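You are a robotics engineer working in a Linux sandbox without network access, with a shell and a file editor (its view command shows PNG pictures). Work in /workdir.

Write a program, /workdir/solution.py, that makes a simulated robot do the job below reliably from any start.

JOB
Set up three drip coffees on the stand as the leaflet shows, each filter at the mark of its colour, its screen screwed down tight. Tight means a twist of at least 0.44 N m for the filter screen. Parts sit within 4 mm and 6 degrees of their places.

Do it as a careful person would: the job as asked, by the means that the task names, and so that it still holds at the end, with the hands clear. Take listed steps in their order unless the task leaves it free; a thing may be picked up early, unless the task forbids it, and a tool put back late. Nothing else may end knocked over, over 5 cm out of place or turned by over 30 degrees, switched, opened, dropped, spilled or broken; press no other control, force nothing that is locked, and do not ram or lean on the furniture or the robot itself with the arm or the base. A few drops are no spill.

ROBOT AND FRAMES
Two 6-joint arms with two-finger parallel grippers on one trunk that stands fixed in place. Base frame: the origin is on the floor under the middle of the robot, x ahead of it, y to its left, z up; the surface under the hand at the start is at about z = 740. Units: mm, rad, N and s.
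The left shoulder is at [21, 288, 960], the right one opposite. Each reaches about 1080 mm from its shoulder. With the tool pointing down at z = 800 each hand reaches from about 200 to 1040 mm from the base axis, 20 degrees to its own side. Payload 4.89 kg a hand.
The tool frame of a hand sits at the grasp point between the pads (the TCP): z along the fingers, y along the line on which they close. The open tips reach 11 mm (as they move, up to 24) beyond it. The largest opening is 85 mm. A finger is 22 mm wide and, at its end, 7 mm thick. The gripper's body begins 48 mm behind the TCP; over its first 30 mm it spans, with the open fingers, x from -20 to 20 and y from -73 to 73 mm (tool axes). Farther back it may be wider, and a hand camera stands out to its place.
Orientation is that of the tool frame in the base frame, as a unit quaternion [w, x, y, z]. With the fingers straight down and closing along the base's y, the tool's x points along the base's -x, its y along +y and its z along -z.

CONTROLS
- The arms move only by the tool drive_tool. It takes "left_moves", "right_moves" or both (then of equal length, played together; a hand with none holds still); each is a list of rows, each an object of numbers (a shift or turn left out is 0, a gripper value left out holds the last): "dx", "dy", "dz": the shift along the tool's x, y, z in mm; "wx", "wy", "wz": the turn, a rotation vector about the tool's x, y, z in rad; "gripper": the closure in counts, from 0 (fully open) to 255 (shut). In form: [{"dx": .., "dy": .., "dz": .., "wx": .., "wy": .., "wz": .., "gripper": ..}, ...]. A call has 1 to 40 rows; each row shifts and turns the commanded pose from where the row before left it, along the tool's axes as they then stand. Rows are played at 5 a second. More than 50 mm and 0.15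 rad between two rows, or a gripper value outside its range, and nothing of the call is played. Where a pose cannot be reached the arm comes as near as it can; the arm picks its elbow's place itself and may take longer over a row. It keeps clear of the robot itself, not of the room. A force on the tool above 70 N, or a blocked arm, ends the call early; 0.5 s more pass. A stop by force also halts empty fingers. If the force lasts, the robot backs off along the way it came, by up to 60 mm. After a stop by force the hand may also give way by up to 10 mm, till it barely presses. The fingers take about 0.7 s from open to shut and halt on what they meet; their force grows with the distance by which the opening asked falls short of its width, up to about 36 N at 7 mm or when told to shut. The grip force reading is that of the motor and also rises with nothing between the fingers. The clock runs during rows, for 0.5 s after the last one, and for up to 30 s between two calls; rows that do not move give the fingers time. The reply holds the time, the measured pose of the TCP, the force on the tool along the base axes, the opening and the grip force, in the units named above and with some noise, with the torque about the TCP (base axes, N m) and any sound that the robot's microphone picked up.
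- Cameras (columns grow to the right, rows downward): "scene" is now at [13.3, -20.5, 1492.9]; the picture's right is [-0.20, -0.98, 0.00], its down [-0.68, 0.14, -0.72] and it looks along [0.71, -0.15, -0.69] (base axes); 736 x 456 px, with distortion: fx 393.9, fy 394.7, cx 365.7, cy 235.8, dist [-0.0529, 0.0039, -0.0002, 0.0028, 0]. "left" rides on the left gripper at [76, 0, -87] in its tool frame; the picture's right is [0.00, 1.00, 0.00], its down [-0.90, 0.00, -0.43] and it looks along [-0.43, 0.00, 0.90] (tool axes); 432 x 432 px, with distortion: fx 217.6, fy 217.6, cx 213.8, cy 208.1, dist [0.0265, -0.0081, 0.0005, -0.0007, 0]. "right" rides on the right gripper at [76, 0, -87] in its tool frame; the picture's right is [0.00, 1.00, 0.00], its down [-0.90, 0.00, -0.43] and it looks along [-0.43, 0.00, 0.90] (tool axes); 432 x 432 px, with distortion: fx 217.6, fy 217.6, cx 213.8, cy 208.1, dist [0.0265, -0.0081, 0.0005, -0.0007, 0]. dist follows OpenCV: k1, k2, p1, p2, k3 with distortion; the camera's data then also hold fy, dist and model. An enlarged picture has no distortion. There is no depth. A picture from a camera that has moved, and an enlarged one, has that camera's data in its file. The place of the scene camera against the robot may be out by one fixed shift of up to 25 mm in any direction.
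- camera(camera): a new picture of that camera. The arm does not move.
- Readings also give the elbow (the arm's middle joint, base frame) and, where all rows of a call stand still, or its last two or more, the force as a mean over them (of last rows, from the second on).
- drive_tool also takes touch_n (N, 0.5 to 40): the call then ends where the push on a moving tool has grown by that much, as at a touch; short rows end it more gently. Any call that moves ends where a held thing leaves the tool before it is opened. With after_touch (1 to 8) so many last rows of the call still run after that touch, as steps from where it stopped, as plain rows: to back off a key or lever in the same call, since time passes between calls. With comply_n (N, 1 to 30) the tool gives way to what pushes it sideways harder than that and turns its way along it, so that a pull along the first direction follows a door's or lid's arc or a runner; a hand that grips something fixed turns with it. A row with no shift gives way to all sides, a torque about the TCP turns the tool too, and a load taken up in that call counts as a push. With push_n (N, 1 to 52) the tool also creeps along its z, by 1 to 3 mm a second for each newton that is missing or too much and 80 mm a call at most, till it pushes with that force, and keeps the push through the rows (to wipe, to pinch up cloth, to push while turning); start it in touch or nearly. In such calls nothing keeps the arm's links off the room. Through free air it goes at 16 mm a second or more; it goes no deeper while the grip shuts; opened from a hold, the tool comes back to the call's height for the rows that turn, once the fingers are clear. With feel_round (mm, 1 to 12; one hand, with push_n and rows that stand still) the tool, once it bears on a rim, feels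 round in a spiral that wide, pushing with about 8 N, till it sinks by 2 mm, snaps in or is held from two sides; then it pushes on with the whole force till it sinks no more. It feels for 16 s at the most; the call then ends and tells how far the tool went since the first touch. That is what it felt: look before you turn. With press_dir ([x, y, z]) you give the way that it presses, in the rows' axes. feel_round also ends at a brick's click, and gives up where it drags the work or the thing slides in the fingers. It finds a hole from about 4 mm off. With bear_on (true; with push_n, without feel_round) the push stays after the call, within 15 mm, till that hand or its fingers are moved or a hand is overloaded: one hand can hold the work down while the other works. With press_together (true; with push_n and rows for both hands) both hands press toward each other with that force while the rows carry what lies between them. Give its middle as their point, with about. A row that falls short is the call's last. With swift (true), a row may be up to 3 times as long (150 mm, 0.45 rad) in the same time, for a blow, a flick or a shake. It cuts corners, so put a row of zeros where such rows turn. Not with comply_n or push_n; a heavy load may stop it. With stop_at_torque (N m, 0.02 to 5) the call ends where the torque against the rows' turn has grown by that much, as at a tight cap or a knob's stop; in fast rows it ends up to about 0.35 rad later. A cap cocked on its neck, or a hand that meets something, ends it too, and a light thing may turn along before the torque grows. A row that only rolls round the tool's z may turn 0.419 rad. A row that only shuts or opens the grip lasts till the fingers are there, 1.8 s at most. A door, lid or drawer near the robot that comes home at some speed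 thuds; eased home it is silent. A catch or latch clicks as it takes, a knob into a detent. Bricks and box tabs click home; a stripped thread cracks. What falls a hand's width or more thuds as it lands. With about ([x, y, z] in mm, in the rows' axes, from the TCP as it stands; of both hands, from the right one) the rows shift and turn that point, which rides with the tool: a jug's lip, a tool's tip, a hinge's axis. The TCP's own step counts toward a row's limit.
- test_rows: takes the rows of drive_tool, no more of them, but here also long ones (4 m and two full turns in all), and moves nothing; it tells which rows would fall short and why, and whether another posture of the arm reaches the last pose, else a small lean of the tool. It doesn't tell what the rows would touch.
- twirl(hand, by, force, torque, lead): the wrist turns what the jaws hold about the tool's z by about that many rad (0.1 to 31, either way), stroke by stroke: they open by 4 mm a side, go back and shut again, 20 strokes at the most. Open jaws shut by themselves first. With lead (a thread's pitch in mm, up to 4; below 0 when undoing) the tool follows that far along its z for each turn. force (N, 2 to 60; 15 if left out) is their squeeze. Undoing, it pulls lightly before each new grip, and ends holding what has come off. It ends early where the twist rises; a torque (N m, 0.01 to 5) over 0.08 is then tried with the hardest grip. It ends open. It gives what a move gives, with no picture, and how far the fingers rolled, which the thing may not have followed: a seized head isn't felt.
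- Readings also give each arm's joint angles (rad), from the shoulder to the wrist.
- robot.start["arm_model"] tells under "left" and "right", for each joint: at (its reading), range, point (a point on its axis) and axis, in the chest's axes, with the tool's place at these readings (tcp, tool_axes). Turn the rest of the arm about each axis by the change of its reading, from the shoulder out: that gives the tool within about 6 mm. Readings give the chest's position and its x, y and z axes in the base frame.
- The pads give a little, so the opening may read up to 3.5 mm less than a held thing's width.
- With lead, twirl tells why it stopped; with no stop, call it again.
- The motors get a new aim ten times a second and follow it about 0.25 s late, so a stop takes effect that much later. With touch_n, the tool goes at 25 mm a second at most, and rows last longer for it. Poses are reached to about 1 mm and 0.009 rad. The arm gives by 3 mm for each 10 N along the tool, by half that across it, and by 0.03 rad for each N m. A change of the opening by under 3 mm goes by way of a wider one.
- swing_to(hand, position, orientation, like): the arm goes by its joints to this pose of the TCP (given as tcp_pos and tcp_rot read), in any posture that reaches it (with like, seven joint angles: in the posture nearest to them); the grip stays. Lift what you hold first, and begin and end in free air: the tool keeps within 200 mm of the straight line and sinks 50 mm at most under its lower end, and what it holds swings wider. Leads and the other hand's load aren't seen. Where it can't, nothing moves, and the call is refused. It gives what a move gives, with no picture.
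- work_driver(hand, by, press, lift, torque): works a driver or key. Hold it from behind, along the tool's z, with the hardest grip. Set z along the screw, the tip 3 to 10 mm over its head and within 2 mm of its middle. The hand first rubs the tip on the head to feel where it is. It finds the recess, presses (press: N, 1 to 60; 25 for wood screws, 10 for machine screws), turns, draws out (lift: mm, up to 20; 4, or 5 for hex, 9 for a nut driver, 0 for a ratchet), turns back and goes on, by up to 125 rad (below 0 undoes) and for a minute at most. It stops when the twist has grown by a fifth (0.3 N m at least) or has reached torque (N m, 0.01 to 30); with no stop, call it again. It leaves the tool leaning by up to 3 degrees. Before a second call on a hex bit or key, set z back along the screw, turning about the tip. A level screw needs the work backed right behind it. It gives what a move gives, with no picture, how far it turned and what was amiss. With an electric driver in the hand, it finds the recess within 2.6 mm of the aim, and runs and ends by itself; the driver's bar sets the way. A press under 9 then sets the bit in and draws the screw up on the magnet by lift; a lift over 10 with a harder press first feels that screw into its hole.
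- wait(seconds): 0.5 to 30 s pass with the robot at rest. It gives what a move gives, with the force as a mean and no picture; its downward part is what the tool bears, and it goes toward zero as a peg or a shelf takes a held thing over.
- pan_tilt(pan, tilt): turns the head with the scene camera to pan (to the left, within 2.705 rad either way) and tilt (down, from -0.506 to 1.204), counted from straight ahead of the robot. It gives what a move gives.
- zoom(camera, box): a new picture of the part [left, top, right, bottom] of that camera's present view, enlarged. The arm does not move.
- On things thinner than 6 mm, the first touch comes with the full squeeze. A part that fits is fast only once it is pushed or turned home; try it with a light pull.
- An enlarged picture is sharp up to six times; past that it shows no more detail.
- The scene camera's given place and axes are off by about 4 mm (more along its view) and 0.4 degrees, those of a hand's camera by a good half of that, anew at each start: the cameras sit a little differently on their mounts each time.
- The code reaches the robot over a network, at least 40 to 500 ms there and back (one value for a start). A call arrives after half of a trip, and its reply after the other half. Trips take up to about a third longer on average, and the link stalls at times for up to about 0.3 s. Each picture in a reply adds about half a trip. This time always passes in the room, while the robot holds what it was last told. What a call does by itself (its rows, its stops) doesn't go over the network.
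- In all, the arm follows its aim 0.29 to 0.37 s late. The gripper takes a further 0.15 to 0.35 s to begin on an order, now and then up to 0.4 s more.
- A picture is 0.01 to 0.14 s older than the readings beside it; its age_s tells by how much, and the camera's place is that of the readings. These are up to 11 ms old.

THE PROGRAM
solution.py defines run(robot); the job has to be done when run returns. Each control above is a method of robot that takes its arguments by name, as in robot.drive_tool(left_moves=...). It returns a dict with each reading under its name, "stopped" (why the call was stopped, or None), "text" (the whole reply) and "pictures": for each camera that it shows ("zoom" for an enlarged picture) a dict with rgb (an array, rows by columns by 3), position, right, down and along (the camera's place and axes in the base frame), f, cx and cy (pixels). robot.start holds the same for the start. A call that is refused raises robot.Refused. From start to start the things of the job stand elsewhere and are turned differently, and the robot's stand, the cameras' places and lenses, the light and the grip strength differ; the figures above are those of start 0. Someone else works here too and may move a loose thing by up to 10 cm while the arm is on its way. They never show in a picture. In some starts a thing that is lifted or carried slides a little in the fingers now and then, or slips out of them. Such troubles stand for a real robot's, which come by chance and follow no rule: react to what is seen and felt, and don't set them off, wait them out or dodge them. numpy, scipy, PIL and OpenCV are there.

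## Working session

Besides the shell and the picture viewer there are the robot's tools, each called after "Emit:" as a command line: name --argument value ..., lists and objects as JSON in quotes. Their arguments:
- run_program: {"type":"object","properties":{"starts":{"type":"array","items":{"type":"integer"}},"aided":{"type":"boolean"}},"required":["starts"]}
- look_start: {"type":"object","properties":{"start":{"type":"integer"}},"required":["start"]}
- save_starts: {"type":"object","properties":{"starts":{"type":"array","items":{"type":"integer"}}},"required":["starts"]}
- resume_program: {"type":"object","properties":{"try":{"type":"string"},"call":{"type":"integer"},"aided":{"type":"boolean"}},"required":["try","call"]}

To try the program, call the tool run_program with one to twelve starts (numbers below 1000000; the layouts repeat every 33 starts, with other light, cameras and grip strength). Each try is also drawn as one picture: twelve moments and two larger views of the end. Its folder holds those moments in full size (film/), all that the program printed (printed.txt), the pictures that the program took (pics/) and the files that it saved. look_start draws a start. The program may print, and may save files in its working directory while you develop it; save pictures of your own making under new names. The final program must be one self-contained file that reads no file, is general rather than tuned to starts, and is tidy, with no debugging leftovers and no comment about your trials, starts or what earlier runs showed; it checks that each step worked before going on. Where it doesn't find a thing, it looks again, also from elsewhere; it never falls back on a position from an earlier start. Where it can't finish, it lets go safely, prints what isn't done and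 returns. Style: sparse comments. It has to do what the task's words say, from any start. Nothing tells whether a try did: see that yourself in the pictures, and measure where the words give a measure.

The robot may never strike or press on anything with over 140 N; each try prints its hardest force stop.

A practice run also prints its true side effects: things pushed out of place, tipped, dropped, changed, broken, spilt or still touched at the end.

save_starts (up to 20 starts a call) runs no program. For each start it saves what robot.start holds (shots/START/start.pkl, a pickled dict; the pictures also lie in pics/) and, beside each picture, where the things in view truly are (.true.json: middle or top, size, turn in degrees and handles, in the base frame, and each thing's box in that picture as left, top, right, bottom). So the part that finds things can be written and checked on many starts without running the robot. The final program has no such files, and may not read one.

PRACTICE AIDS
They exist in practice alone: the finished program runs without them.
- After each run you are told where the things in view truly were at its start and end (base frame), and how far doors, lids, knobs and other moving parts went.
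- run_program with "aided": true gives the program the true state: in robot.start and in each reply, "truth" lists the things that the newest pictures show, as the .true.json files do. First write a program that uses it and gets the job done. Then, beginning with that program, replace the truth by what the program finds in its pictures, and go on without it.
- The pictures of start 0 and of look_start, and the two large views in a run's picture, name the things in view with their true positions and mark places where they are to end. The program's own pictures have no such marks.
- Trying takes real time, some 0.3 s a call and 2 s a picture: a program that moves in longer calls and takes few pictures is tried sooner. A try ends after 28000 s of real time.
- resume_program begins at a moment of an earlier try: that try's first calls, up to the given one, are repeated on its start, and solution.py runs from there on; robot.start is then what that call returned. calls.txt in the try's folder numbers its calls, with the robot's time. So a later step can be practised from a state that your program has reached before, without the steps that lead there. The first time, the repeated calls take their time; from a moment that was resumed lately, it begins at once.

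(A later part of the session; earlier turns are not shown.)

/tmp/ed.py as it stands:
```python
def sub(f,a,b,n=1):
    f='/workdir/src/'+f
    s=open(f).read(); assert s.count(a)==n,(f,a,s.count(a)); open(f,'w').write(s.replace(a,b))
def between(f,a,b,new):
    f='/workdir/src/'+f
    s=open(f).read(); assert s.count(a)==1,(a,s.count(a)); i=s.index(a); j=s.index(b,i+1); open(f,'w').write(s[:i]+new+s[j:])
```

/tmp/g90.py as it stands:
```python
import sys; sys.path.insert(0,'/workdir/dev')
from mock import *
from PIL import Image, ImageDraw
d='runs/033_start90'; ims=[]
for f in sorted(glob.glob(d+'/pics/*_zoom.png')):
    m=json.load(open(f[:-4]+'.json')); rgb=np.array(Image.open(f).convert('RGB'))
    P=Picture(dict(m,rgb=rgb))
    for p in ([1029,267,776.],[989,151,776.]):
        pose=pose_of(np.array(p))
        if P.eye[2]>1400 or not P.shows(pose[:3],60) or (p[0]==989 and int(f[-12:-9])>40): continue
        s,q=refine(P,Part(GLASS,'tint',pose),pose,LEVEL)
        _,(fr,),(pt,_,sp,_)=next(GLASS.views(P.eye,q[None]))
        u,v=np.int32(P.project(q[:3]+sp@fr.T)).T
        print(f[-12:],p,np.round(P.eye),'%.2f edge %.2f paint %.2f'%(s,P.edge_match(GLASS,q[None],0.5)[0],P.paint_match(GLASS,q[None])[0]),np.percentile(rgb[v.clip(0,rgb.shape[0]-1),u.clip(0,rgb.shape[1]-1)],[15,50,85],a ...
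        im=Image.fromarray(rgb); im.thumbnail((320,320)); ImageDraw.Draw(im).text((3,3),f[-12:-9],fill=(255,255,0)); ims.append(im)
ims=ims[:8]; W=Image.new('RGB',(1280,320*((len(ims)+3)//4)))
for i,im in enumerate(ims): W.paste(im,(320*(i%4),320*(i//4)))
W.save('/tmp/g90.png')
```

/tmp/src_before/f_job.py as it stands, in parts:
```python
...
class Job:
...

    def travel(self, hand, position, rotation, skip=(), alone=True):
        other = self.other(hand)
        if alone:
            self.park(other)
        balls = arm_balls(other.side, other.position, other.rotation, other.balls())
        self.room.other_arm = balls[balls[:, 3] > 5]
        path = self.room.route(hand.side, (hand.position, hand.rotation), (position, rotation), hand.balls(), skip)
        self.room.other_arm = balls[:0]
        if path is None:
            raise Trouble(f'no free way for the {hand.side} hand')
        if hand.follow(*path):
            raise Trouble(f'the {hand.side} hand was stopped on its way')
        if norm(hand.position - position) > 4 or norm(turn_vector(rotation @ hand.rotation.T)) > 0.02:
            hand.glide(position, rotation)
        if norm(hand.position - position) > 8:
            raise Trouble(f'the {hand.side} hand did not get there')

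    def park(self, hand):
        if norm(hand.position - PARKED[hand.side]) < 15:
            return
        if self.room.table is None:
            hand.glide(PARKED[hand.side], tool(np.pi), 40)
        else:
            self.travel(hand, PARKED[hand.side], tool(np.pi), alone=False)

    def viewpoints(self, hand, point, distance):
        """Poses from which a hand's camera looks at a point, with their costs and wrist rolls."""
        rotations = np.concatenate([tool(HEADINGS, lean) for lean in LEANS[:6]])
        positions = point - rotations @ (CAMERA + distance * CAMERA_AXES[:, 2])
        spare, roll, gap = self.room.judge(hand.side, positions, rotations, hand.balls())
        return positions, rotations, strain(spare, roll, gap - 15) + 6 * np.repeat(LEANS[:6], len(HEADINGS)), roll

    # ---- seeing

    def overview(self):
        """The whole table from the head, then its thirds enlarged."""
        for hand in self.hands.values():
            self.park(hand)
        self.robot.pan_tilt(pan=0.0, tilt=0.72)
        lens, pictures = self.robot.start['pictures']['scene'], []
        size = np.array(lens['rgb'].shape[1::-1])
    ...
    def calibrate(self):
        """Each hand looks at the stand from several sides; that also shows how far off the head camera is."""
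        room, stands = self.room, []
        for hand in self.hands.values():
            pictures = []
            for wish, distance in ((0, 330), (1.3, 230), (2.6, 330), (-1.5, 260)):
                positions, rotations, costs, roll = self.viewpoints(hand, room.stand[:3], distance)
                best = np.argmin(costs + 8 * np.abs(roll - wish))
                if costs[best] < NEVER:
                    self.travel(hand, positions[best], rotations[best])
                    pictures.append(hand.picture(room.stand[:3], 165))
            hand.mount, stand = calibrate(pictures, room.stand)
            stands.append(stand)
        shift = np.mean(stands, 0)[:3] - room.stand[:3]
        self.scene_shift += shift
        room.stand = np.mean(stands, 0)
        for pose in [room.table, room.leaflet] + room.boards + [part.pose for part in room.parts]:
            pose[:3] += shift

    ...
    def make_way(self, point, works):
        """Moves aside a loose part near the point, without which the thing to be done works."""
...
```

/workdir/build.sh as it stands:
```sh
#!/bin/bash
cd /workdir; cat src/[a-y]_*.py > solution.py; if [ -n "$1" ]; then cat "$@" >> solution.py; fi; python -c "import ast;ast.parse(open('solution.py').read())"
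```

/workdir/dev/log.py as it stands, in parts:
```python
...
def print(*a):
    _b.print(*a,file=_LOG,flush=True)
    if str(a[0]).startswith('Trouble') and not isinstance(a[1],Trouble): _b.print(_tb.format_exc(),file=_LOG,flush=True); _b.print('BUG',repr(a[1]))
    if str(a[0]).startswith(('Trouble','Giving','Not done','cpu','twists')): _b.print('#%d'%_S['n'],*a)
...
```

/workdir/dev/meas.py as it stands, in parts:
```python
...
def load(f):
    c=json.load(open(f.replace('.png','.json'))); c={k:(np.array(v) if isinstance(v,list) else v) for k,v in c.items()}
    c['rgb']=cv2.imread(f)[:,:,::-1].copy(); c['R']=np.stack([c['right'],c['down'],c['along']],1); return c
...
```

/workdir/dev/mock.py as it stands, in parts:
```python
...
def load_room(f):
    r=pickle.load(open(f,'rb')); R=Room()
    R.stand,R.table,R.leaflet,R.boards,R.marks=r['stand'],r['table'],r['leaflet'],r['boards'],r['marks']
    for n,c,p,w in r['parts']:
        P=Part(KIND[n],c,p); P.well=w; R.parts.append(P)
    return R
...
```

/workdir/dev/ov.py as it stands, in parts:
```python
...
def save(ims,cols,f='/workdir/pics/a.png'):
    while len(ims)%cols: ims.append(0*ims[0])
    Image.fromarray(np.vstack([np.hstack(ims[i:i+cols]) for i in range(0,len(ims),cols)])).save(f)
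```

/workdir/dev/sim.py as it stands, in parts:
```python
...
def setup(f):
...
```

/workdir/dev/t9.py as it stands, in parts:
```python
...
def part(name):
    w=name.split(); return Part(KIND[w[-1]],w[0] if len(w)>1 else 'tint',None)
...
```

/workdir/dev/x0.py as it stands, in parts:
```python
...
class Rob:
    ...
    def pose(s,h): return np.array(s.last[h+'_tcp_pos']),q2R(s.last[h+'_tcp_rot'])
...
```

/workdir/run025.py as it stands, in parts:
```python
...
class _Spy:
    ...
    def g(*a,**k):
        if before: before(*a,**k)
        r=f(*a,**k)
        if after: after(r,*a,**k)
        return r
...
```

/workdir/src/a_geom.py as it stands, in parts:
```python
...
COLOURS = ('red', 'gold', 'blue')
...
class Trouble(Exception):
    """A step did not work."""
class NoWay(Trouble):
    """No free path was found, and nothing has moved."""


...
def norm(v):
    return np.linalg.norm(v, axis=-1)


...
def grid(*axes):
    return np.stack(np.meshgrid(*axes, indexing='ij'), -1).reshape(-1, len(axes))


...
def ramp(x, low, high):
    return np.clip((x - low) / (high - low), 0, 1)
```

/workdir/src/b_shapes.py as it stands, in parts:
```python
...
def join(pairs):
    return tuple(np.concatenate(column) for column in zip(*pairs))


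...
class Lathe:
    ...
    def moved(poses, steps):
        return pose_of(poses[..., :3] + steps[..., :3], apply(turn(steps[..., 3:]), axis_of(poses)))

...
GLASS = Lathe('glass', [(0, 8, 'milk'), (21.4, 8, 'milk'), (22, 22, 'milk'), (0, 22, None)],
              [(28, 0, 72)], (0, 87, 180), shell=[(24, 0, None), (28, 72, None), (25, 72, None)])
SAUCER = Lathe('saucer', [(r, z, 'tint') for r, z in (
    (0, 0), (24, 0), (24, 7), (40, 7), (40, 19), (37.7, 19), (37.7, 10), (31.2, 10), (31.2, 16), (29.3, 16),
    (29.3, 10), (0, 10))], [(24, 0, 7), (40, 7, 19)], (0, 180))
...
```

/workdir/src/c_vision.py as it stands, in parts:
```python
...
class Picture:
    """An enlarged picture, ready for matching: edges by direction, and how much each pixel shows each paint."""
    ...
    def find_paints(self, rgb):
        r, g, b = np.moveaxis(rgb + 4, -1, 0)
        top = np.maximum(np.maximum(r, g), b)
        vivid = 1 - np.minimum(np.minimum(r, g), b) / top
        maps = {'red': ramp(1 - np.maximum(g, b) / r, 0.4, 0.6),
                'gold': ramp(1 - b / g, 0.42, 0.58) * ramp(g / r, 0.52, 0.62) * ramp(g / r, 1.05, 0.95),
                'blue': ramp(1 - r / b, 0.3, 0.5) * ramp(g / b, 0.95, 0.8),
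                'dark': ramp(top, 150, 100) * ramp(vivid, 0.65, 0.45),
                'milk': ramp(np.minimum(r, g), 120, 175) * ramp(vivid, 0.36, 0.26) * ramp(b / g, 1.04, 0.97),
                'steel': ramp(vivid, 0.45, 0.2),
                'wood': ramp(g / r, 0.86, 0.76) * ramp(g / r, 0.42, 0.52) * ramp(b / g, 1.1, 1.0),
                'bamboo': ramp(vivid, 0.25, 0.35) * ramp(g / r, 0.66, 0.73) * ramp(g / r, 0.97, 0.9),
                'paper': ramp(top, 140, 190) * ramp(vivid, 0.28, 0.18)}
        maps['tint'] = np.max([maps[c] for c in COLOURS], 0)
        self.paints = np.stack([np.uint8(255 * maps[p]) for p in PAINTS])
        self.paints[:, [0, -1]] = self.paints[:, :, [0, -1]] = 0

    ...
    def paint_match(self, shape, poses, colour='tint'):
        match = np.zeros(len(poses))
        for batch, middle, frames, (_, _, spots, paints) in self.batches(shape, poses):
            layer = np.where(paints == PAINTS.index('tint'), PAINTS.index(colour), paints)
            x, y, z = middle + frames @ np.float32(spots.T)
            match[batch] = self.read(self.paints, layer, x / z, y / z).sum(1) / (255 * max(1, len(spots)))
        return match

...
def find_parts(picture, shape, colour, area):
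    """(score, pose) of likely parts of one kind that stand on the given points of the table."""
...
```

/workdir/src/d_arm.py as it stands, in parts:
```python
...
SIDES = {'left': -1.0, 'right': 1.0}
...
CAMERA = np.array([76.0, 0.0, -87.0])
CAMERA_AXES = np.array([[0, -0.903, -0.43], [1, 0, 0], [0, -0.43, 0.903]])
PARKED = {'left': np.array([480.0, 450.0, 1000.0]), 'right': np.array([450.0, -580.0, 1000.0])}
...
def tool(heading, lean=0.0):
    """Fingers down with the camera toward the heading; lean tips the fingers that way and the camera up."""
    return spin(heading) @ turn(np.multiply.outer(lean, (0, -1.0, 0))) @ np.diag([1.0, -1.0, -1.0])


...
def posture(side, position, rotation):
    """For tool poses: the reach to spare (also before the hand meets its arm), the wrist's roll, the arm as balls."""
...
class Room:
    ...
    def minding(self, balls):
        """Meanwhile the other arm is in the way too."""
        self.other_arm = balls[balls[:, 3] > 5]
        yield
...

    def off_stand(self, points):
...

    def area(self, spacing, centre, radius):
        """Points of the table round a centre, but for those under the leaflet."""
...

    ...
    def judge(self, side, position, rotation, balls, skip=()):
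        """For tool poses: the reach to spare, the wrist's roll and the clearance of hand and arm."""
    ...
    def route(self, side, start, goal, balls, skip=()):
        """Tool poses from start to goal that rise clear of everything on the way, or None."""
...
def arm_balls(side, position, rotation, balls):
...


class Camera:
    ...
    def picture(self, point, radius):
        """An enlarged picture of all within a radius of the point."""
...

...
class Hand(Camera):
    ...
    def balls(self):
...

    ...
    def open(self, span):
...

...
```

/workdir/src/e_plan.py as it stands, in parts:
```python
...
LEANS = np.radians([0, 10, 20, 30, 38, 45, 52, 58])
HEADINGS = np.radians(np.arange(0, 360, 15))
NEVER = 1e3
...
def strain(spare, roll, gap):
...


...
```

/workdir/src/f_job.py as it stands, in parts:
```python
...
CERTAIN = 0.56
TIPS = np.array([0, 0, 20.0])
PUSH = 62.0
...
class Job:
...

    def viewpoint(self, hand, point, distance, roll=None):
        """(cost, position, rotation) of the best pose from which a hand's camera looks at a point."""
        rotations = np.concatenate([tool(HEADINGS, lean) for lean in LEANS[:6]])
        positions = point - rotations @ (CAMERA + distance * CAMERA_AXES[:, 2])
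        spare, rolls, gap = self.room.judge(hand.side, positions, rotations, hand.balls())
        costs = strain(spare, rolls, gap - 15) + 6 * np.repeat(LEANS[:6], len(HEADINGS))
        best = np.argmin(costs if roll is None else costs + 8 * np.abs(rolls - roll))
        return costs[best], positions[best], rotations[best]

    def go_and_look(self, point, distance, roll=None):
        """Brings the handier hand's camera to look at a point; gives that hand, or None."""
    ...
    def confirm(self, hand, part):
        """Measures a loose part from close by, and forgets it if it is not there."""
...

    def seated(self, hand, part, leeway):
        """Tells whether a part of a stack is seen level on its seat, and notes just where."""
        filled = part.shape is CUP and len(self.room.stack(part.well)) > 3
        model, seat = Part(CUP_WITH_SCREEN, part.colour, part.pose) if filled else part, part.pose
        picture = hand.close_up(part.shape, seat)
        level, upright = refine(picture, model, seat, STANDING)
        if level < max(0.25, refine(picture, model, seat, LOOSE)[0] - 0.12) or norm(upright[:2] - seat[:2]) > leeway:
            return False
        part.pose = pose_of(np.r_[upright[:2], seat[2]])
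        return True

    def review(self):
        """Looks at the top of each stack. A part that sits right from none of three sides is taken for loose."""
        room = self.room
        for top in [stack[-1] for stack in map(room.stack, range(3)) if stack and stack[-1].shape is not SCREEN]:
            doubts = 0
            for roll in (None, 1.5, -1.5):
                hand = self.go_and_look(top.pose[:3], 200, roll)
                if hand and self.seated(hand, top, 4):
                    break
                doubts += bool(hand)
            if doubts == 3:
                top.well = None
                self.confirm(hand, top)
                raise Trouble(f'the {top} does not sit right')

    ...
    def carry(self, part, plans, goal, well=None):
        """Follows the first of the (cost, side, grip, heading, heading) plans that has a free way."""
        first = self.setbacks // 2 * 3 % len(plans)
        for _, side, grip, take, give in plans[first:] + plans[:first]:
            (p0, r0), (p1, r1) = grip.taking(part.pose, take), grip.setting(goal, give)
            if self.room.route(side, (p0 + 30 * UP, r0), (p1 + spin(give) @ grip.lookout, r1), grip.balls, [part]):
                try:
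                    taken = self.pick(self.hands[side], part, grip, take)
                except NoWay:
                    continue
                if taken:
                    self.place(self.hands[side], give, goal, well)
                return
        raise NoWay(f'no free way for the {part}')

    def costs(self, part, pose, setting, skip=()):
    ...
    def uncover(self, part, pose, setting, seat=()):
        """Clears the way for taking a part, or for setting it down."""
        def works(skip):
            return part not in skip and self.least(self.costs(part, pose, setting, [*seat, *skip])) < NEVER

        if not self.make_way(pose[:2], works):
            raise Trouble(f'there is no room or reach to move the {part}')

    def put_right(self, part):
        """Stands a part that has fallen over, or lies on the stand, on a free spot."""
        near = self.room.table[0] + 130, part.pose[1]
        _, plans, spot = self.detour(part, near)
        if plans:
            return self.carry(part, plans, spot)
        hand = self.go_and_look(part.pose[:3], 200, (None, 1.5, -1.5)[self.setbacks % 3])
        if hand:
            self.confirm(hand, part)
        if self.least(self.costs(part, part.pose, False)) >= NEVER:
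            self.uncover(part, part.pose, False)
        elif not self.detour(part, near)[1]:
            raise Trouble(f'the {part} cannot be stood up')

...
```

View /tmp/pp.png

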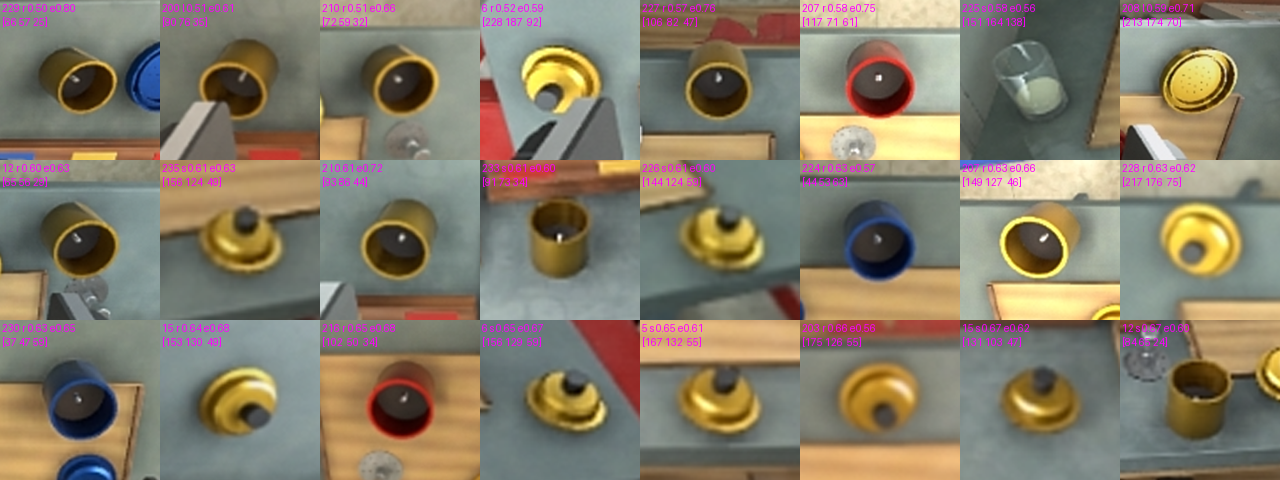

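```bash
cd /workdir && export OMP_NUM_THREADS=1 OPENBLAS_NUM_THREADS=1 && cat > /tmp/pg.py <<'E'
import sys; sys.path.insert(0,'/workdir/dev')
from mock import *
from PIL import Image, ImageDraw
R=[r for r in pickle.load(open('/tmp/paints.pkl','rb')) if r['k']=='glass' and r['e']>0.22]
for r in R: r['p']=Picture(r['shot']).paint_match(GLASS,r['q'][None])[0]
for hand in (1,0):
    X=[r for r in R if (r['cam']!='scene')==hand]; print(hand,len(X),np.percentile([r['p'] for r in X],[0,5,10,25,50]).round(2))
W=Image.new('RGB',(1280,320))
for i,r in enumerate(sorted(R,key=lambda r:r['p'])[:16]):
    im=Image.fromarray(r['shot']['rgb']).resize((160,160)); ImageDraw.Draw(im).text((2,2),'%s %s %.2f e%.2f\n%s'%(r['d'],r['cam'][0],r['p'],r['e'],r['c'].astype(int)),fill=(255,255,0)); W.paste(im,(160*(i%8),160*(i//8)))
W.save('/tmp/pp.png')
for cam in ('left','right','scene'):
    M={d.split('/')[1]:np.array(Image.open(f'{d}/pics/000_{cam}.png').convert('RGB'))[:250].reshape(-1,3).mean(0) for d in glob.glob('shots/*')+['runs/033_start90','runs/033_start95']}
    o=sorted(M,key=lambda k:M[k][1]); print(cam,[(k,int(M[k][1])) for k in o[:6]+o[30:31]+o[-2:]],M['033_start90'].round(), 'b/g',np.percentile([v[2]/v[1] for v in M.values()],[0,50,100]).round(2),'r/g',np.percentile([v[0]/v[1] for v in M.values()],[0,50,100]).round(2))
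E
python /tmp/pg.py
```

```text
1 8 [0.56 0.61 0.67 0.75 0.77]
0 128 [0.22 0.61 0.75 0.9  0.95]
left [('033_start90', 87), ('232', 112), ('10', 113), ('18', 117), ('236', 118), ('12', 118), ('212', 138), ('234', 164), ('220', 181)] [100.  87.  73.] b/g [0.8  0.86 0.94] r/g [0.99 1.08 1.17]
right [('8', 105), ('231', 110), ('235', 118), ('5', 118), ('1', 120), ('238', 123), ('212', 137), ('6', 184), ('207', 201)] [147. 143. 131.] b/g [0.86 0.92 1.02] r/g [0.95 1.02 1.09]
scene [('222', 101), ('033_start90', 111), ('237', 114), ('205', 116), ('3', 118), ('17', 119), ('15', 134), ('16', 153), ('13', 160)] [112. 112. 106.] b/g [0.87 0.94 1.01] r/g [0.9  0.99 1.09]
```

View /tmp/pp.png

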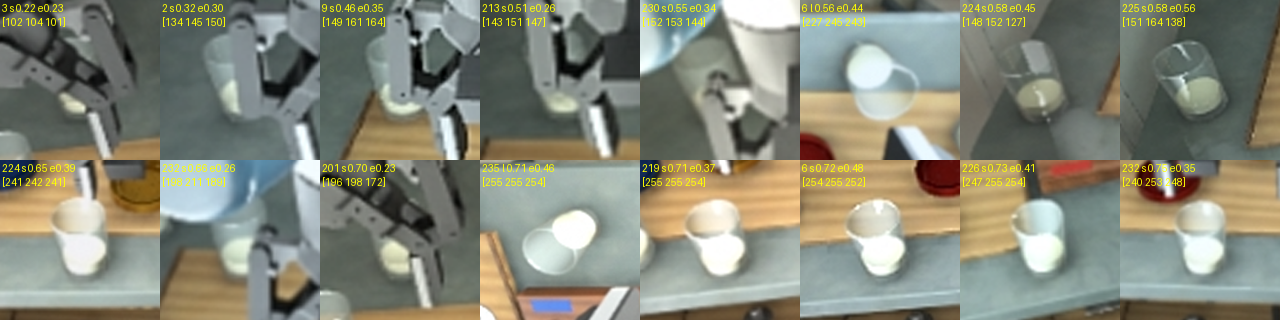

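```bash
cd /workdir && export OMP_NUM_THREADS=1 OPENBLAS_NUM_THREADS=1 && python - <<'E'
import sys; sys.path.insert(0,'/tmp')
from ed import *
sub('c_vision.py',"""        vivid = 1 - np.minimum(np.minimum(r, g), b) / top
""","""        vivid = 1 - np.minimum(np.minimum(r, g), b) / top
        light = np.clip(max(np.percentile(top[::4, ::4], 99.5) / 220, np.median(g[::4, ::4]) / 110), 0.6, 1)
""")
sub('c_vision.py',"ramp(np.minimum(r, g), 120, 175)","ramp(np.minimum(r, g) / light, 120, 175)")
sub('f_job.py',"""    def seated(self, hand, part, leeway):
""",'''    def look_again(self, part):
        """Checks a loose part to which there seems to be no way, after each setback from another side."""
        hand = self.go_and_look(part.pose[:3], 200, VIEW_ROLLS[self.setbacks % 3])
        if hand:
            self.confirm(hand, part)

    def seated(self, hand, part, leeway):
''')
sub('f_job.py',"""        hand = self.go_and_look(part.pose[:3], 200, (None, 1.5, -1.5)[self.setbacks % 3])
        if hand:
            self.confirm(hand, part)
""","""        self.look_again(part)
""")
sub('f_job.py',"for roll in (None, 1.5, -1.5):","for roll in VIEW_ROLLS:")
sub('f_job.py',"TIPS = np.array","VIEW_ROLLS = (None, 1.5, -1.5)\nTIPS = np.array")
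sub('f_job.py',"""        raise NoWay(f'no free way for the {part}')
""","""        self.look_again(part)
        raise Trouble(f'no free way for the {part}')
""")
sub('f_job.py',"""        if not self.make_way(pose[:2], works):
""","""        if not self.make_way(pose[:2], works):
            self.look_again(part)
""")
E
awk 'length>120{print FILENAME": "FNR}' src/*.py; grep -n 'NoWay' src/*.py; python /tmp/g90.py | cut -c1-100; python /tmp/pg.py | head -2; grep -v 'aim\|feel\|held' runs/033_start90/log.txt | sed -n 71,100p | cut -c1-330
```

```text
src/a_geom.py:23:class NoWay(Trouble):
src/f_job.py:30:            raise NoWay(f'no free way for the {hand.side} hand')
src/f_job.py:45:            with suppress(NoWay):
src/f_job.py:65:                with suppress(NoWay):
src/f_job.py:192:                    with suppress(NoWay):
src/f_job.py:382:                except NoWay:
src/f_job.py:667:                with suppress(NoWay):
038_zoom.png [1029, 267, 776.0] [956. 128. 974.] 0.64 edge 0.79 paint 0.67 [[111.0, 109.0, 92.0], [1
038_zoom.png [989, 151, 776.0] [956. 128. 974.] 0.75 edge 0.81 paint 0.89 [[132.0, 122.0, 95.0], [15
039_zoom.png [989, 151, 776.0] [956. 128. 974.] 0.82 edge 0.90 paint 0.85 [[121.0, 112.0, 87.0], [14
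040_zoom.png [989, 151, 776.0] [956. 128. 974.] 0.82 edge 0.89 paint 0.86 [[122.0, 113.0, 88.0], [14
067_zoom.png [1029, 267, 776.0] [995. 245. 974.] 0.75 edge 0.82 paint 0.86 [[112.0, 102.0, 79.0], [1
068_zoom.png [1029, 267, 776.0] [995. 245. 974.] 0.78 edge 0.89 paint 0.78 [[113.0, 104.0, 79.0], [1
070_zoom.png [1029, 267, 776.0] [995. 245. 974.] 0.79 edge 0.89 paint 0.80 [[118.0, 108.0, 83.0], [1
090_zoom.png [1029, 267, 776.0] [998. 247. 970.] 0.78 edge 0.86 paint 0.85 [[110.0, 101.0, 78.0], [1
091_zoom.png [1029, 267, 776.0] [998. 247. 970.] 0.77 edge 0.91 paint 0.73 [[103.0, 94.0, 72.0], [12
092_zoom.png [1029, 267, 776.0] [998. 247. 970.] 0.80 edge 0.92 paint 0.78 [[115.0, 106.0, 80.0], [1
150_zoom.png [1029, 267, 776.0] [ 998.  239. 1097.] 0.69 edge 0.77 paint 0.84 [[134.0, 124.0, 96.0],
1 8 [0.56 0.61 0.67 0.75 0.77]
0 128 [0.22 0.65 0.75 0.92 0.96]
  #118 locate right glass tint from [ 972. -128.  768.] 0.33 ([975.9, -119.1, 778.5], 'tilt 84') truth d=[86.9 -1.1 -9.5] tilt 0
  #119 locate right glass tint from [974. -20. 771.] 0.32 ([979.5, -8.4, 772.6], 'tilt 93') truth d=[ 90.5 109.6 -15.4] tilt 0
  #120 locate right glass tint from [1143.   55.  774.] 0.19 ([1127.3, 47.6, 775.8], 'tilt 64') truth d=[ 9.830e+01 -2.194e+02 -2.000e-01] tilt 0
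  #124 locate left glass tint from [841. 253. 802.] 0.41 ([835.9, 250.4, 793.8], 'tilt 153') truth d=[-193.1  -16.6   17.8] tilt 0
  243/ 186 #124 REVIEW
  #128 refine STANDING glass 0.84 [ 889.4 -117.7  788. ] moved [-0.1  0.3  0. ] tilt 0.3 truth d=[ 0.4  0.3 -0. ] tilt 0
  #128 refine LOOSE glass 0.84 [ 889.4 -117.7  788. ] moved [0.  0.3 0. ] tilt 0.4 truth d=[ 0.4  0.3 -0. ] tilt 0
  256/ 192 #128 stand [ 794.89 -117.31    3.22] ['red', 'gold', 'blue'] table [ 592.82 -168.19    0.  ] leaflet [989.96, -178.81, -0.03] boards [[818.64, 145.24, 0.0], [832.36, -483.4, 0.0]] missing [('glass', 'tint')] mount [-6.5  3.1  2.2]
  truth []
  loose [('screen', [658.0, -537.0, 765.0], 1), ('screen', [737.0, -355.0, 766.0], 17), ('screen', [889.0, -489.0, 766.0], 0), ('blue lid', [622.0, -435.0, 761.0], 2), ('red lid', [829.0, -603.0, 763.0], 1), ('gold saucer', [814.0, 261.0, 755.0], 1), ('glass', [664.0, 63.0, 780.0], 12), ('red saucer', [766.0, 145.0, 756.0], 0), 
  256/ 192 #128 carry glass cost 3.5 1
  256/ 192 #128 PICK glass [664.  63. 780.] right head 150 lean 0 
  #132 refine LOOSE glass 0.75 [665.7  63.8 779.4] moved [ 1.1  0.2 -0.5] tilt 11.2 truth d=[ 0.7 -0.2 -0.6] tilt 11
  #132 refine LEVEL glass 0.32 [666.1  62.3 775.8] moved [ 0.4 -1.5 -3.6] tilt 0.7 truth d=[ 1.1 -1.7 -4.2] tilt 11
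    close right 56 True 53.6
  271/ 199 #136 PLACE glass [ 795.5 -125.3  788. ] 1 head 135
  #138 refine HELD glass 0.76 [ 817.5 -144.9  882.3] moved [-0.7  0.8  0.5] tilt 2.1 truth d=[0.5 0.1 0.3] tilt 2
  #139 stand [ 794.89 -117.41  752.      0.      0.      3.21] truth d=[-0.1  0.6 -0. ] tilt 0
  #141 refine HELD glass 0.79 [ 792.2 -125.6  815.3] moved [-0.1 -0.2  0.3] tilt 2.0 truth d=[ 0.2 -0.6  0.3] tilt 2
  #154 refine STANDING glass 0.83 [ 795.6 -125.   787.9] moved [ 0.2  0.4 -0.1] tilt 0.3 truth d=[ 0.6  0.  -0.1] tilt 0
  #154 refine LOOSE glass 0.84 [ 795.7 -125.   787.8] moved [ 0.2  0.4 -0.2] tilt 0.3 truth d=[ 0.7 -0.  -0.2] tilt 0
  294/ 216 #154 REVIEW
  #156 refine STANDING glass 0.84 [ 889.3 -117.8  787.8] moved [ 0.   0.2 -0.2] tilt 0.3 truth d=[ 0.3  0.2 -0.2] tilt 0
  #156 refine LOOSE glass 0.85 [ 889.4 -117.8  787.7] moved [ 0.   0.2 -0.3] tilt 0.3 truth d=[ 0.4  0.2 -0.3] tilt 0
  #158 refine STANDING glass 0.82 [ 795.2 -124.5  788. ] moved [-0.4  0.4  0. ] tilt 0.3 truth d=[0.2 0.5 0. ] tilt 0
  #158 refine LOOSE glass 0.83 [ 795.3 -124.6  788. ] moved [-0.4  0.4  0. ] tilt 0.4 truth d=[ 0.3  0.4 -0. ] tilt 0
  300/ 219 #158 LEAVE
Not done at well 1: saucer, cup, screen, lid, screwing the screen tight
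Not done at well 2: saucer, cup, screen, lid, screwing the screen tight
Not done at well 3: glass, saucer, cup, screen, lid, screwing the screen tight
```

```bash
cd /workdir && export OMP_NUM_THREADS=1 OPENBLAS_NUM_THREADS=1 && awk '{printf "%s%s ", $1, substr($4,1,1)}' runs/032_start95/calls.txt | cut -c1-1200; cat > /tmp/fp.py <<'E'
import sys; sys.path.insert(0,'/workdir/dev')
from mock import *
from PIL import Image
def pic(f): return Picture(dict(json.load(open(f[:-4]+'.json')),rgb=np.array(Image.open(f).convert('RGB'))))
if sys.argv[1]=='90':
    R=load_room('runs/033_start90/room.pkl'); area=R.area(4,np.array([900,-100]),900); area=area[R.off_stand(area)>5]
    real=np.array([[1029,267],[989,151],[665,64]]); out=[]
    for f in sorted(glob.glob('runs/033_start90/pics/*_zoom.png')):
        P=pic(f)
        if P.eye[2]>1400 or P.f>900: continue
        out+=[(round(s,2),f[-12:-9],p[:2].round().tolist()) for s,p in find_parts(P,GLASS,'tint',area) if norm(real-p[:2]).min()>20]
    print(sorted(out)[::-1][:6])
else:
    R=load_room('runs/033_start95/room.pkl'); area=R.area(4,np.array([900,-100]),900)
    for f in sorted(glob.glob('runs/033_start95/pics/*_zoom.png'))[1:4]:
        P=pic(f)
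        for c in COLOURS: print(f[-12:-9],c,[(round(s,2),p[:3].round().tolist(),round(np.degrees(norm(p[3:])))) for s,p in find_parts(P,SAUCER,c,area)])
E
python /tmp/fp.py 90 > /tmp/a.txt & python /tmp/fp.py 95; wait; cat /tmp/a.txt
```

```text
1d 2d 3p 4z 5z 6z 7z 8d 9z 10d 11z 12d 13z 14d 15d 16z 17d 18d 19d 20z 21d 22z 23d 24z 25d 26z 27d 28z 29d 30d 31z 32d 33d 34z 35d 36d 37z 38d 39z 40d 41d 42d 43d 44z 45d 46z 47d 48d 49d 50z 51d 52d 53d 54z 55d 56d 57d 58d 59d 60d 61d 62d 63z 64d 65d 66d 67d 68z 69z 70d 71d 72d 73d 74d 75z 76z 77d 78z 79d 80d 81d 82d 83d 84d 85d 86d 87d 88d 89d 90d 91d 92d 93d 94d 95d 96d 97d 98d 99z 100d 101d 102d 103z 104z 105d 106d 107d 108d 109d 110z 111z 112d 113z 114d 115d 116d 117d 118d 119d 120d 121d 122d 123d 124d 125d 126d 127d 128d 129z 130d 131d 132z 133z 134d 135d 136d 137d 138d 139z 140z 141d 142z 143d 144d 145d 146d 147d 148d 149d 150d 151d 152d 153d 154d 155d 156d 157d 158d 159z 160d 161d 162z 163z 164d 165d 166d 167d 168d 169d 170d 171d 172d 173d 174z 175z 176d 177z 178d 179d 180d 181d 182d 183d 184d 185d 186d 187d 188d 189d 190d 191z 192d 193d 194d 195z 196z 197d 198d 199d 200d 201d 202d 203d 204d 205d 206d 207z 208z 209d 210z 211d 212d 213d 214d 215d 216d 217d 218d 219d 220z 221d 222d 223p 224z 225z 226z 227z 228z 229z 230z 231z 232z 233d 234z 235d 236d 237z 238d 239z 240d 241d 242d 243d 244z 245z 246d 247d 248d 249d 250d 251d 252d 253d 254d 255d 256z 257z 258d 259d 260z 261d 262
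006 red [(np.float64(0.65), [823.0, 265.0, 755.0], 1)]
006 gold [(np.float64(0.73), [726.0, 155.0, 754.0], 11)]
006 blue [(np.float64(0.42), [1073.0, 413.0, 755.0], 0)]
007 red [(np.float64(0.59), [823.0, 265.0, 755.0], 0)]
007 gold [(np.float64(0.73), [726.0, 155.0, 755.0], 11)]
007 blue []
008 red []
008 gold []
008 blue []
[(np.float64(0.43), '151', [830.0, 255.0]), (np.float64(0.42), '150', [836.0, 262.0]), (np.float64(0.42), '116', [655.0, -539.0]), (np.float64(0.28), '119', [731.0, -356.0]), (np.float64(0.26), '168', [836.0, -175.0]), (np.float64(0.24), '167', [834.0, -173.0])]
```

View /workdir/runs/033_start95/pics/006_zoom.png

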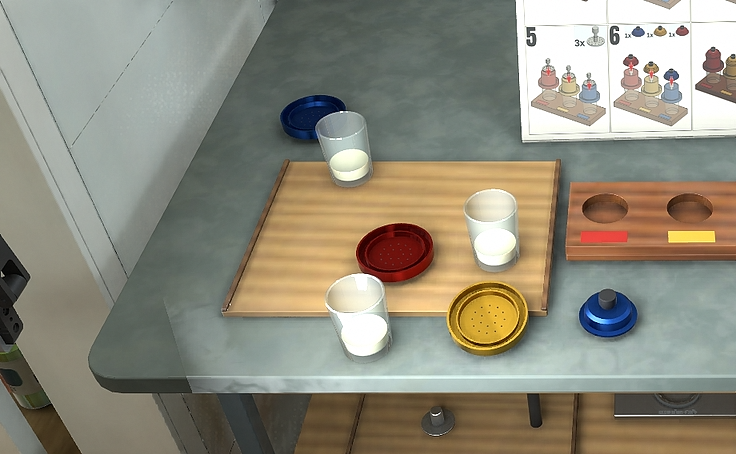

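```bash
cd /workdir && export OMP_NUM_THREADS=1 OPENBLAS_NUM_THREADS=1 && cat > /tmp/sv.py <<'E'
import sys; sys.path.insert(0,'/workdir/dev')
from sim import *
for f in sys.argv[1:]:
    b,j=setup(f); room=j.room; out=[]
    for point in [room.stand[:3], *(room.table[:3] + grid([150, 430], [-420, -140, 140, 420], [20]))]:
        h=j.go_and_look(point,340)
        out.append((point[:2].round().tolist(),h and h.side, '' if h else [(d,int(min(j.viewpoint(h,point,d)[0] for h in j.hands.values()))) for d in (340,280,220)]))
    print(f,*out,sep='\n  ')
E
python /tmp/sv.py runs/033_start95/room.pkl runs/033_start90/room.pkl
```

```text
runs/033_start95/room.pkl
  ([875.0, -70.0], 'right', '')
  ([792.0, -490.0], 'right', '')
  ([792.0, -210.0], 'right', '')
  ([792.0, 70.0], 'left', '')
  ([792.0, 350.0], 'left', '')
  ([1072.0, -490.0], 'right', '')
  ([1072.0, -210.0], 'right', '')
  ([1072.0, 70.0], 'left', '')
  ([1072.0, 350.0], None, [(340, 8), (280, 8), (220, 8)])
runs/033_start90/room.pkl
  ([795.0, -117.0], 'right', '')
  ([743.0, -588.0], 'right', '')
  ([743.0, -308.0], 'right', '')
  ([743.0, -28.0], 'right', '')
  ([743.0, 252.0], 'left', '')
  ([1023.0, -588.0], 'right', '')
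  ([1023.0, -308.0], 'right', '')
  ([1023.0, -28.0], 'right', '')
  ([1023.0, 252.0], 'left', '')
```

```bash
cd /workdir && export OMP_NUM_THREADS=1 OPENBLAS_NUM_THREADS=1 && python - <<'E'
import sys; sys.path.insert(0,'/tmp')
from ed import *
between('f_job.py',"    def viewpoint(self","    # ---- seeing",'''    def go_and_look(self, point, distance, roll=None, sides=SIDES):
        """Brings the handier hand's camera to look at a point; gives that hand, or None."""
        rotations = np.concatenate([tool(HEADINGS, lean) for lean in LEANS[:6]])
        positions = point - rotations @ (CAMERA + distance * CAMERA_AXES[:, 2])
        views = []
        for side in sides:
            spare, rolls, gap = self.room.judge(side, positions, rotations, self.hands[side].balls())
            costs = strain(spare, rolls, gap - 15) + 6 * np.repeat(LEANS[:6], len(HEADINGS))
            if roll is not None:
                costs += 8 * np.abs(rolls - roll)
            views += [(costs[i], side, i) for i in np.argsort(costs)[:12] if costs[i] < NEVER]
        for _, side, i in sorted(views):
            with suppress(NoWay):
                self.travel(self.hands[side], positions[i], rotations[i])
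                return self.hands[side]
        return None

''')
sub('f_job.py',"""            pictures = []
            for roll, distance in ((0, 330), (1.3, 230), (2.6, 330), (-1.5, 260)):
                cost, position, rotation = self.viewpoint(hand, room.stand[:3], distance, roll)
                if cost < NEVER:
                    with suppress(NoWay):
                        self.travel(hand, position, rotation)
                        pictures.append(hand.picture(room.stand[:3], 165))
""","""            pictures = []
            for roll, distance in ((0, 330), (1.3, 230), (2.6, 330), (-1.5, 260)):
                if self.go_and_look(room.stand[:3], distance, roll, [hand.side]):
                    pictures.append(hand.picture(room.stand[:3], 165))
""")
E
grep -n viewpoint src/*.py dev/log.py dev/sim.py; cat > /tmp/sv.py <<'E'
import sys; sys.path.insert(0,'/workdir/dev')
from sim import *
for f in sys.argv[1:]:
    b,j=setup(f); room=j.room; out=[]; t=time.time()
    for side in SIDES:
        out+=[''.join('y' if j.go_and_look(room.stand[:3],d,r,[side]) else 'N' for r,d in ((0, 330), (1.3, 230), (2.6, 330), (-1.5, 260)))]
    for point in [room.stand[:3], *(room.table[:3] + grid([150, 430], [-420, -140, 140, 420], [20]))]:
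        h=j.go_and_look(point,340); out.append(h.side[0] if h else 'NONE')
    sw=[]
    for h in j.hands.values(): h.swing_home=lambda:sw.append(1); j.park(h)
    print(f[5:16],*out,'swing'*len(sw),'%.1f'%(time.time()-t))
E
python /tmp/sv.py runs/033_start95/room.pkl runs/028_*/room.pkl > /tmp/a.txt & python /tmp/sv.py runs/026_*/room.pkl; wait; cat /tmp/a.txt
```

```text
026_start34 yyyy yyyy r r r l l r r l l  0.3
026_start36 yyyy yyyy r r r l l r r l l  0.3
026_start37 yyyy yyyy r r r l l r r l NONE  0.5
026_start38 yyyy yyyy r r r l l r r l l  0.3
026_start39 yyyy yyyy r r r l l r r l l  0.2
026_start41 yyyy yyyy r r r l l r r l NONE  0.5
026_start45 yyyy yyyy r r r l l r r l l  0.4
026_start47 yyyy yyyy r r r l l r r l NONE  0.5
026_start48 yyyy yyyy r r r l l r r l l  0.2
026_start50 yyyy yyyy r r r l l r r l NONE  0.4
026_start51 yyyy yyyy r r r l l r r l l  0.4
026_start52 yyyy yyyy r r r l l r r l l  0.2
033_start95 yyyy yyyy r r r l l r r l l  0.3
028_start31 yyyy yyyy r r r l l r r l l  0.3
028_start53 yyyy yyyy r r r l l r r l l  0.3
028_start54 yyyy yyyy r r r l l r r l l  0.2
028_start55 yyyy yyyy r r r l l r r l NONE  0.4
028_start56 yyyy yyyy r r r l l r r l l  0.2
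028_start57 yyyy yyyy r r r r l r r r l  0.2
028_start58 yyyy yyyy r r r l l r r l NONE  0.5
028_start59 yyyy yyyy r r r l l r r l l  0.4
028_start60 yyyy yyyy r r r l l r r l NONE  0.5
028_start61 yyyy yyyy r r r r l r r r l  0.3
028_start62 yyyy yyyy r r r l l r r l NONE  0.4
028_start63 yyyy yyyy r r r l l r r l l  0.2
```

```bash
cd /workdir && export OMP_NUM_THREADS=1 OPENBLAS_NUM_THREADS=1 && cat > /tmp/sv2.py <<'E'
import sys; sys.path.insert(0,'/workdir/dev')
from sim import *
for f in sys.argv[1:]:
    b,j=setup(f); room=j.room
    h=j.go_and_look(room.table[:3]+(430,140,20),340); print(f,'from',h.position.round(),h.rotation[:,2].round(2),np.round(posture('left',h.position,h.rotation)[:2],1),'table',room.table[:2].round())
    point=room.table[:3]+(430,420,20)
    rotations = np.concatenate([tool(HEADINGS, lean) for lean in LEANS[:6]])
    positions = point - rotations @ (CAMERA + 340 * CAMERA_AXES[:, 2])
    spare, rolls, gap = room.judge('left', positions, rotations, h.balls())
    costs = strain(spare, rolls, gap - 15) + 6 * np.repeat(LEANS[:6], len(HEADINGS))
    print((costs<NEVER).sum())
    for i in np.argsort(costs)[:30:3]:
        if costs[i]<NEVER: print('  ',round(costs[i],1),positions[i].round(),'head',15*(i%24),'lean',i//24,'spare %.0f roll %.1f gap %.0f'%(spare[i],rolls[i],gap[i]),room.route('left',(h.position,h.rotation),(positions[i],rotations[i]),h.balls()) is not None,room.route('left',(PARKED['left'],tool(np.pi)),(positions[i],rotations[i]),h.balls()) is not None)
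E
python /tmp/sv2.py runs/026_start37/room.pkl runs/028_start58/room.pkl
```

```text
runs/026_start37/room.pkl from [967.  79. 977.] [ 0.44 -0.44 -0.79] [61.7 -2.6] table [ 593. -118.]
10
   7.7 [981. 278. 986.] head 30 lean 3 spare 53 roll 2.6 gap 25 False True
   8.3 [954. 262. 977.] head 30 lean 4 spare 97 roll 2.6 gap 25 False True
   9.0 [931. 249. 965.] head 30 lean 5 spare 131 roll 2.6 gap 25 False True
   10.7 [970. 210. 965.] head 60 lean 5 spare 11 roll 1.9 gap 25 False True
runs/028_start58/room.pkl from [966.  75. 977.] [ 0.44 -0.44 -0.79] [61.2 -2.6] table [ 592. -122.]
10
   7.7 [980. 273. 986.] head 30 lean 3 spare 53 roll 2.6 gap 25 False True
   8.3 [953. 258. 977.] head 30 lean 4 spare 97 roll 2.6 gap 25 False True
   9.0 [931. 245. 965.] head 30 lean 5 spare 130 roll 2.6 gap 25 False True
   10.9 [970. 206. 965.] head 60 lean 5 spare 10 roll 1.9 gap 25 False True
```

```bash
cd /workdir && export OMP_NUM_THREADS=1 OPENBLAS_NUM_THREADS=1 && python - <<'E'
import sys; sys.path.insert(0,'/tmp')
from ed import *
sub('f_job.py',"""    def travel(self, hand, position, rotation, skip=(), alone=True):
        other = next(other for other in self.hands.values() if other is not hand)
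        if alone:
            self.park(other)
        with self.room.minding(arm_balls(other.side, other.position, other.rotation, other.balls())):
            path = self.room.route(hand.side, (hand.position, hand.rotation), (position, rotation), hand.balls(), skip)
        if path is None:
""",'''    def travel(self, hand, position, rotation, skip=(), alone=True):
        """Goes to a pose by a free way; an empty hand may go by its parking place to unwind its wrist."""
        def route(*start):
            with self.room.minding(arm_balls(other.side, other.position, other.rotation, other.balls())):
                return self.room.route(hand.side, start, (position, rotation), hand.balls(), skip)

        other = next(other for other in self.hands.values() if other is not hand)
        if alone:
            self.park(other)
        path = route(hand.position, hand.rotation)
        if path is None and alone and not hand.part and route(PARKED[hand.side], tool(np.pi)):
            self.park(hand)
            path = route(hand.position, hand.rotation)
        if path is None:
''')
sub('a_geom.py','"""No free path was found, and nothing has moved."""','"""No free path was found."""')
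E
awk 'length>120{print FILENAME": "FNR}' src/*.py; python /tmp/sv.py runs/028_*/room.pkl runs/026_*/room.pkl | grep -c 'NONE\|swing\|N'
(python dev/sim.py runs/028_*/room.pkl runs/024_*/room.pkl > /tmp/s1.txt 2>&1 &  python dev/sim.py runs/026_*/room.pkl runs/025_*/room.pkl runs/033_*/room.pkl > /tmp/s2.txt 2>&1 ; wait); cat /tmp/s1.txt /tmp/s2.txt | grep -c '^Well . is set'; cat /tmp/s1.txt /tmp/s2.txt | grep -c cpu;  cat /tmp/s1.txt /tmp/s2.txt | grep -v '^Well . is set\|cpu' | cut -c1-200; cat /tmp/s1.txt /tmp/s2.txt | grep -o 'robot [0-9]*' | sort | sed -n '1p;$p'
```

```text
0
150
50
   !! out of reach right [ 863.  -68. 1009.] -3.2
   !! out of reach right [ 864.  -69. 1009.] -3.1
   !! out of reach right [832.  24. 962.] -1.2
robot 501
robot 644
```

```bash
cd /workdir && ./build.sh dev/log.py && cp -r src src_034
```

```text
(no output)
```

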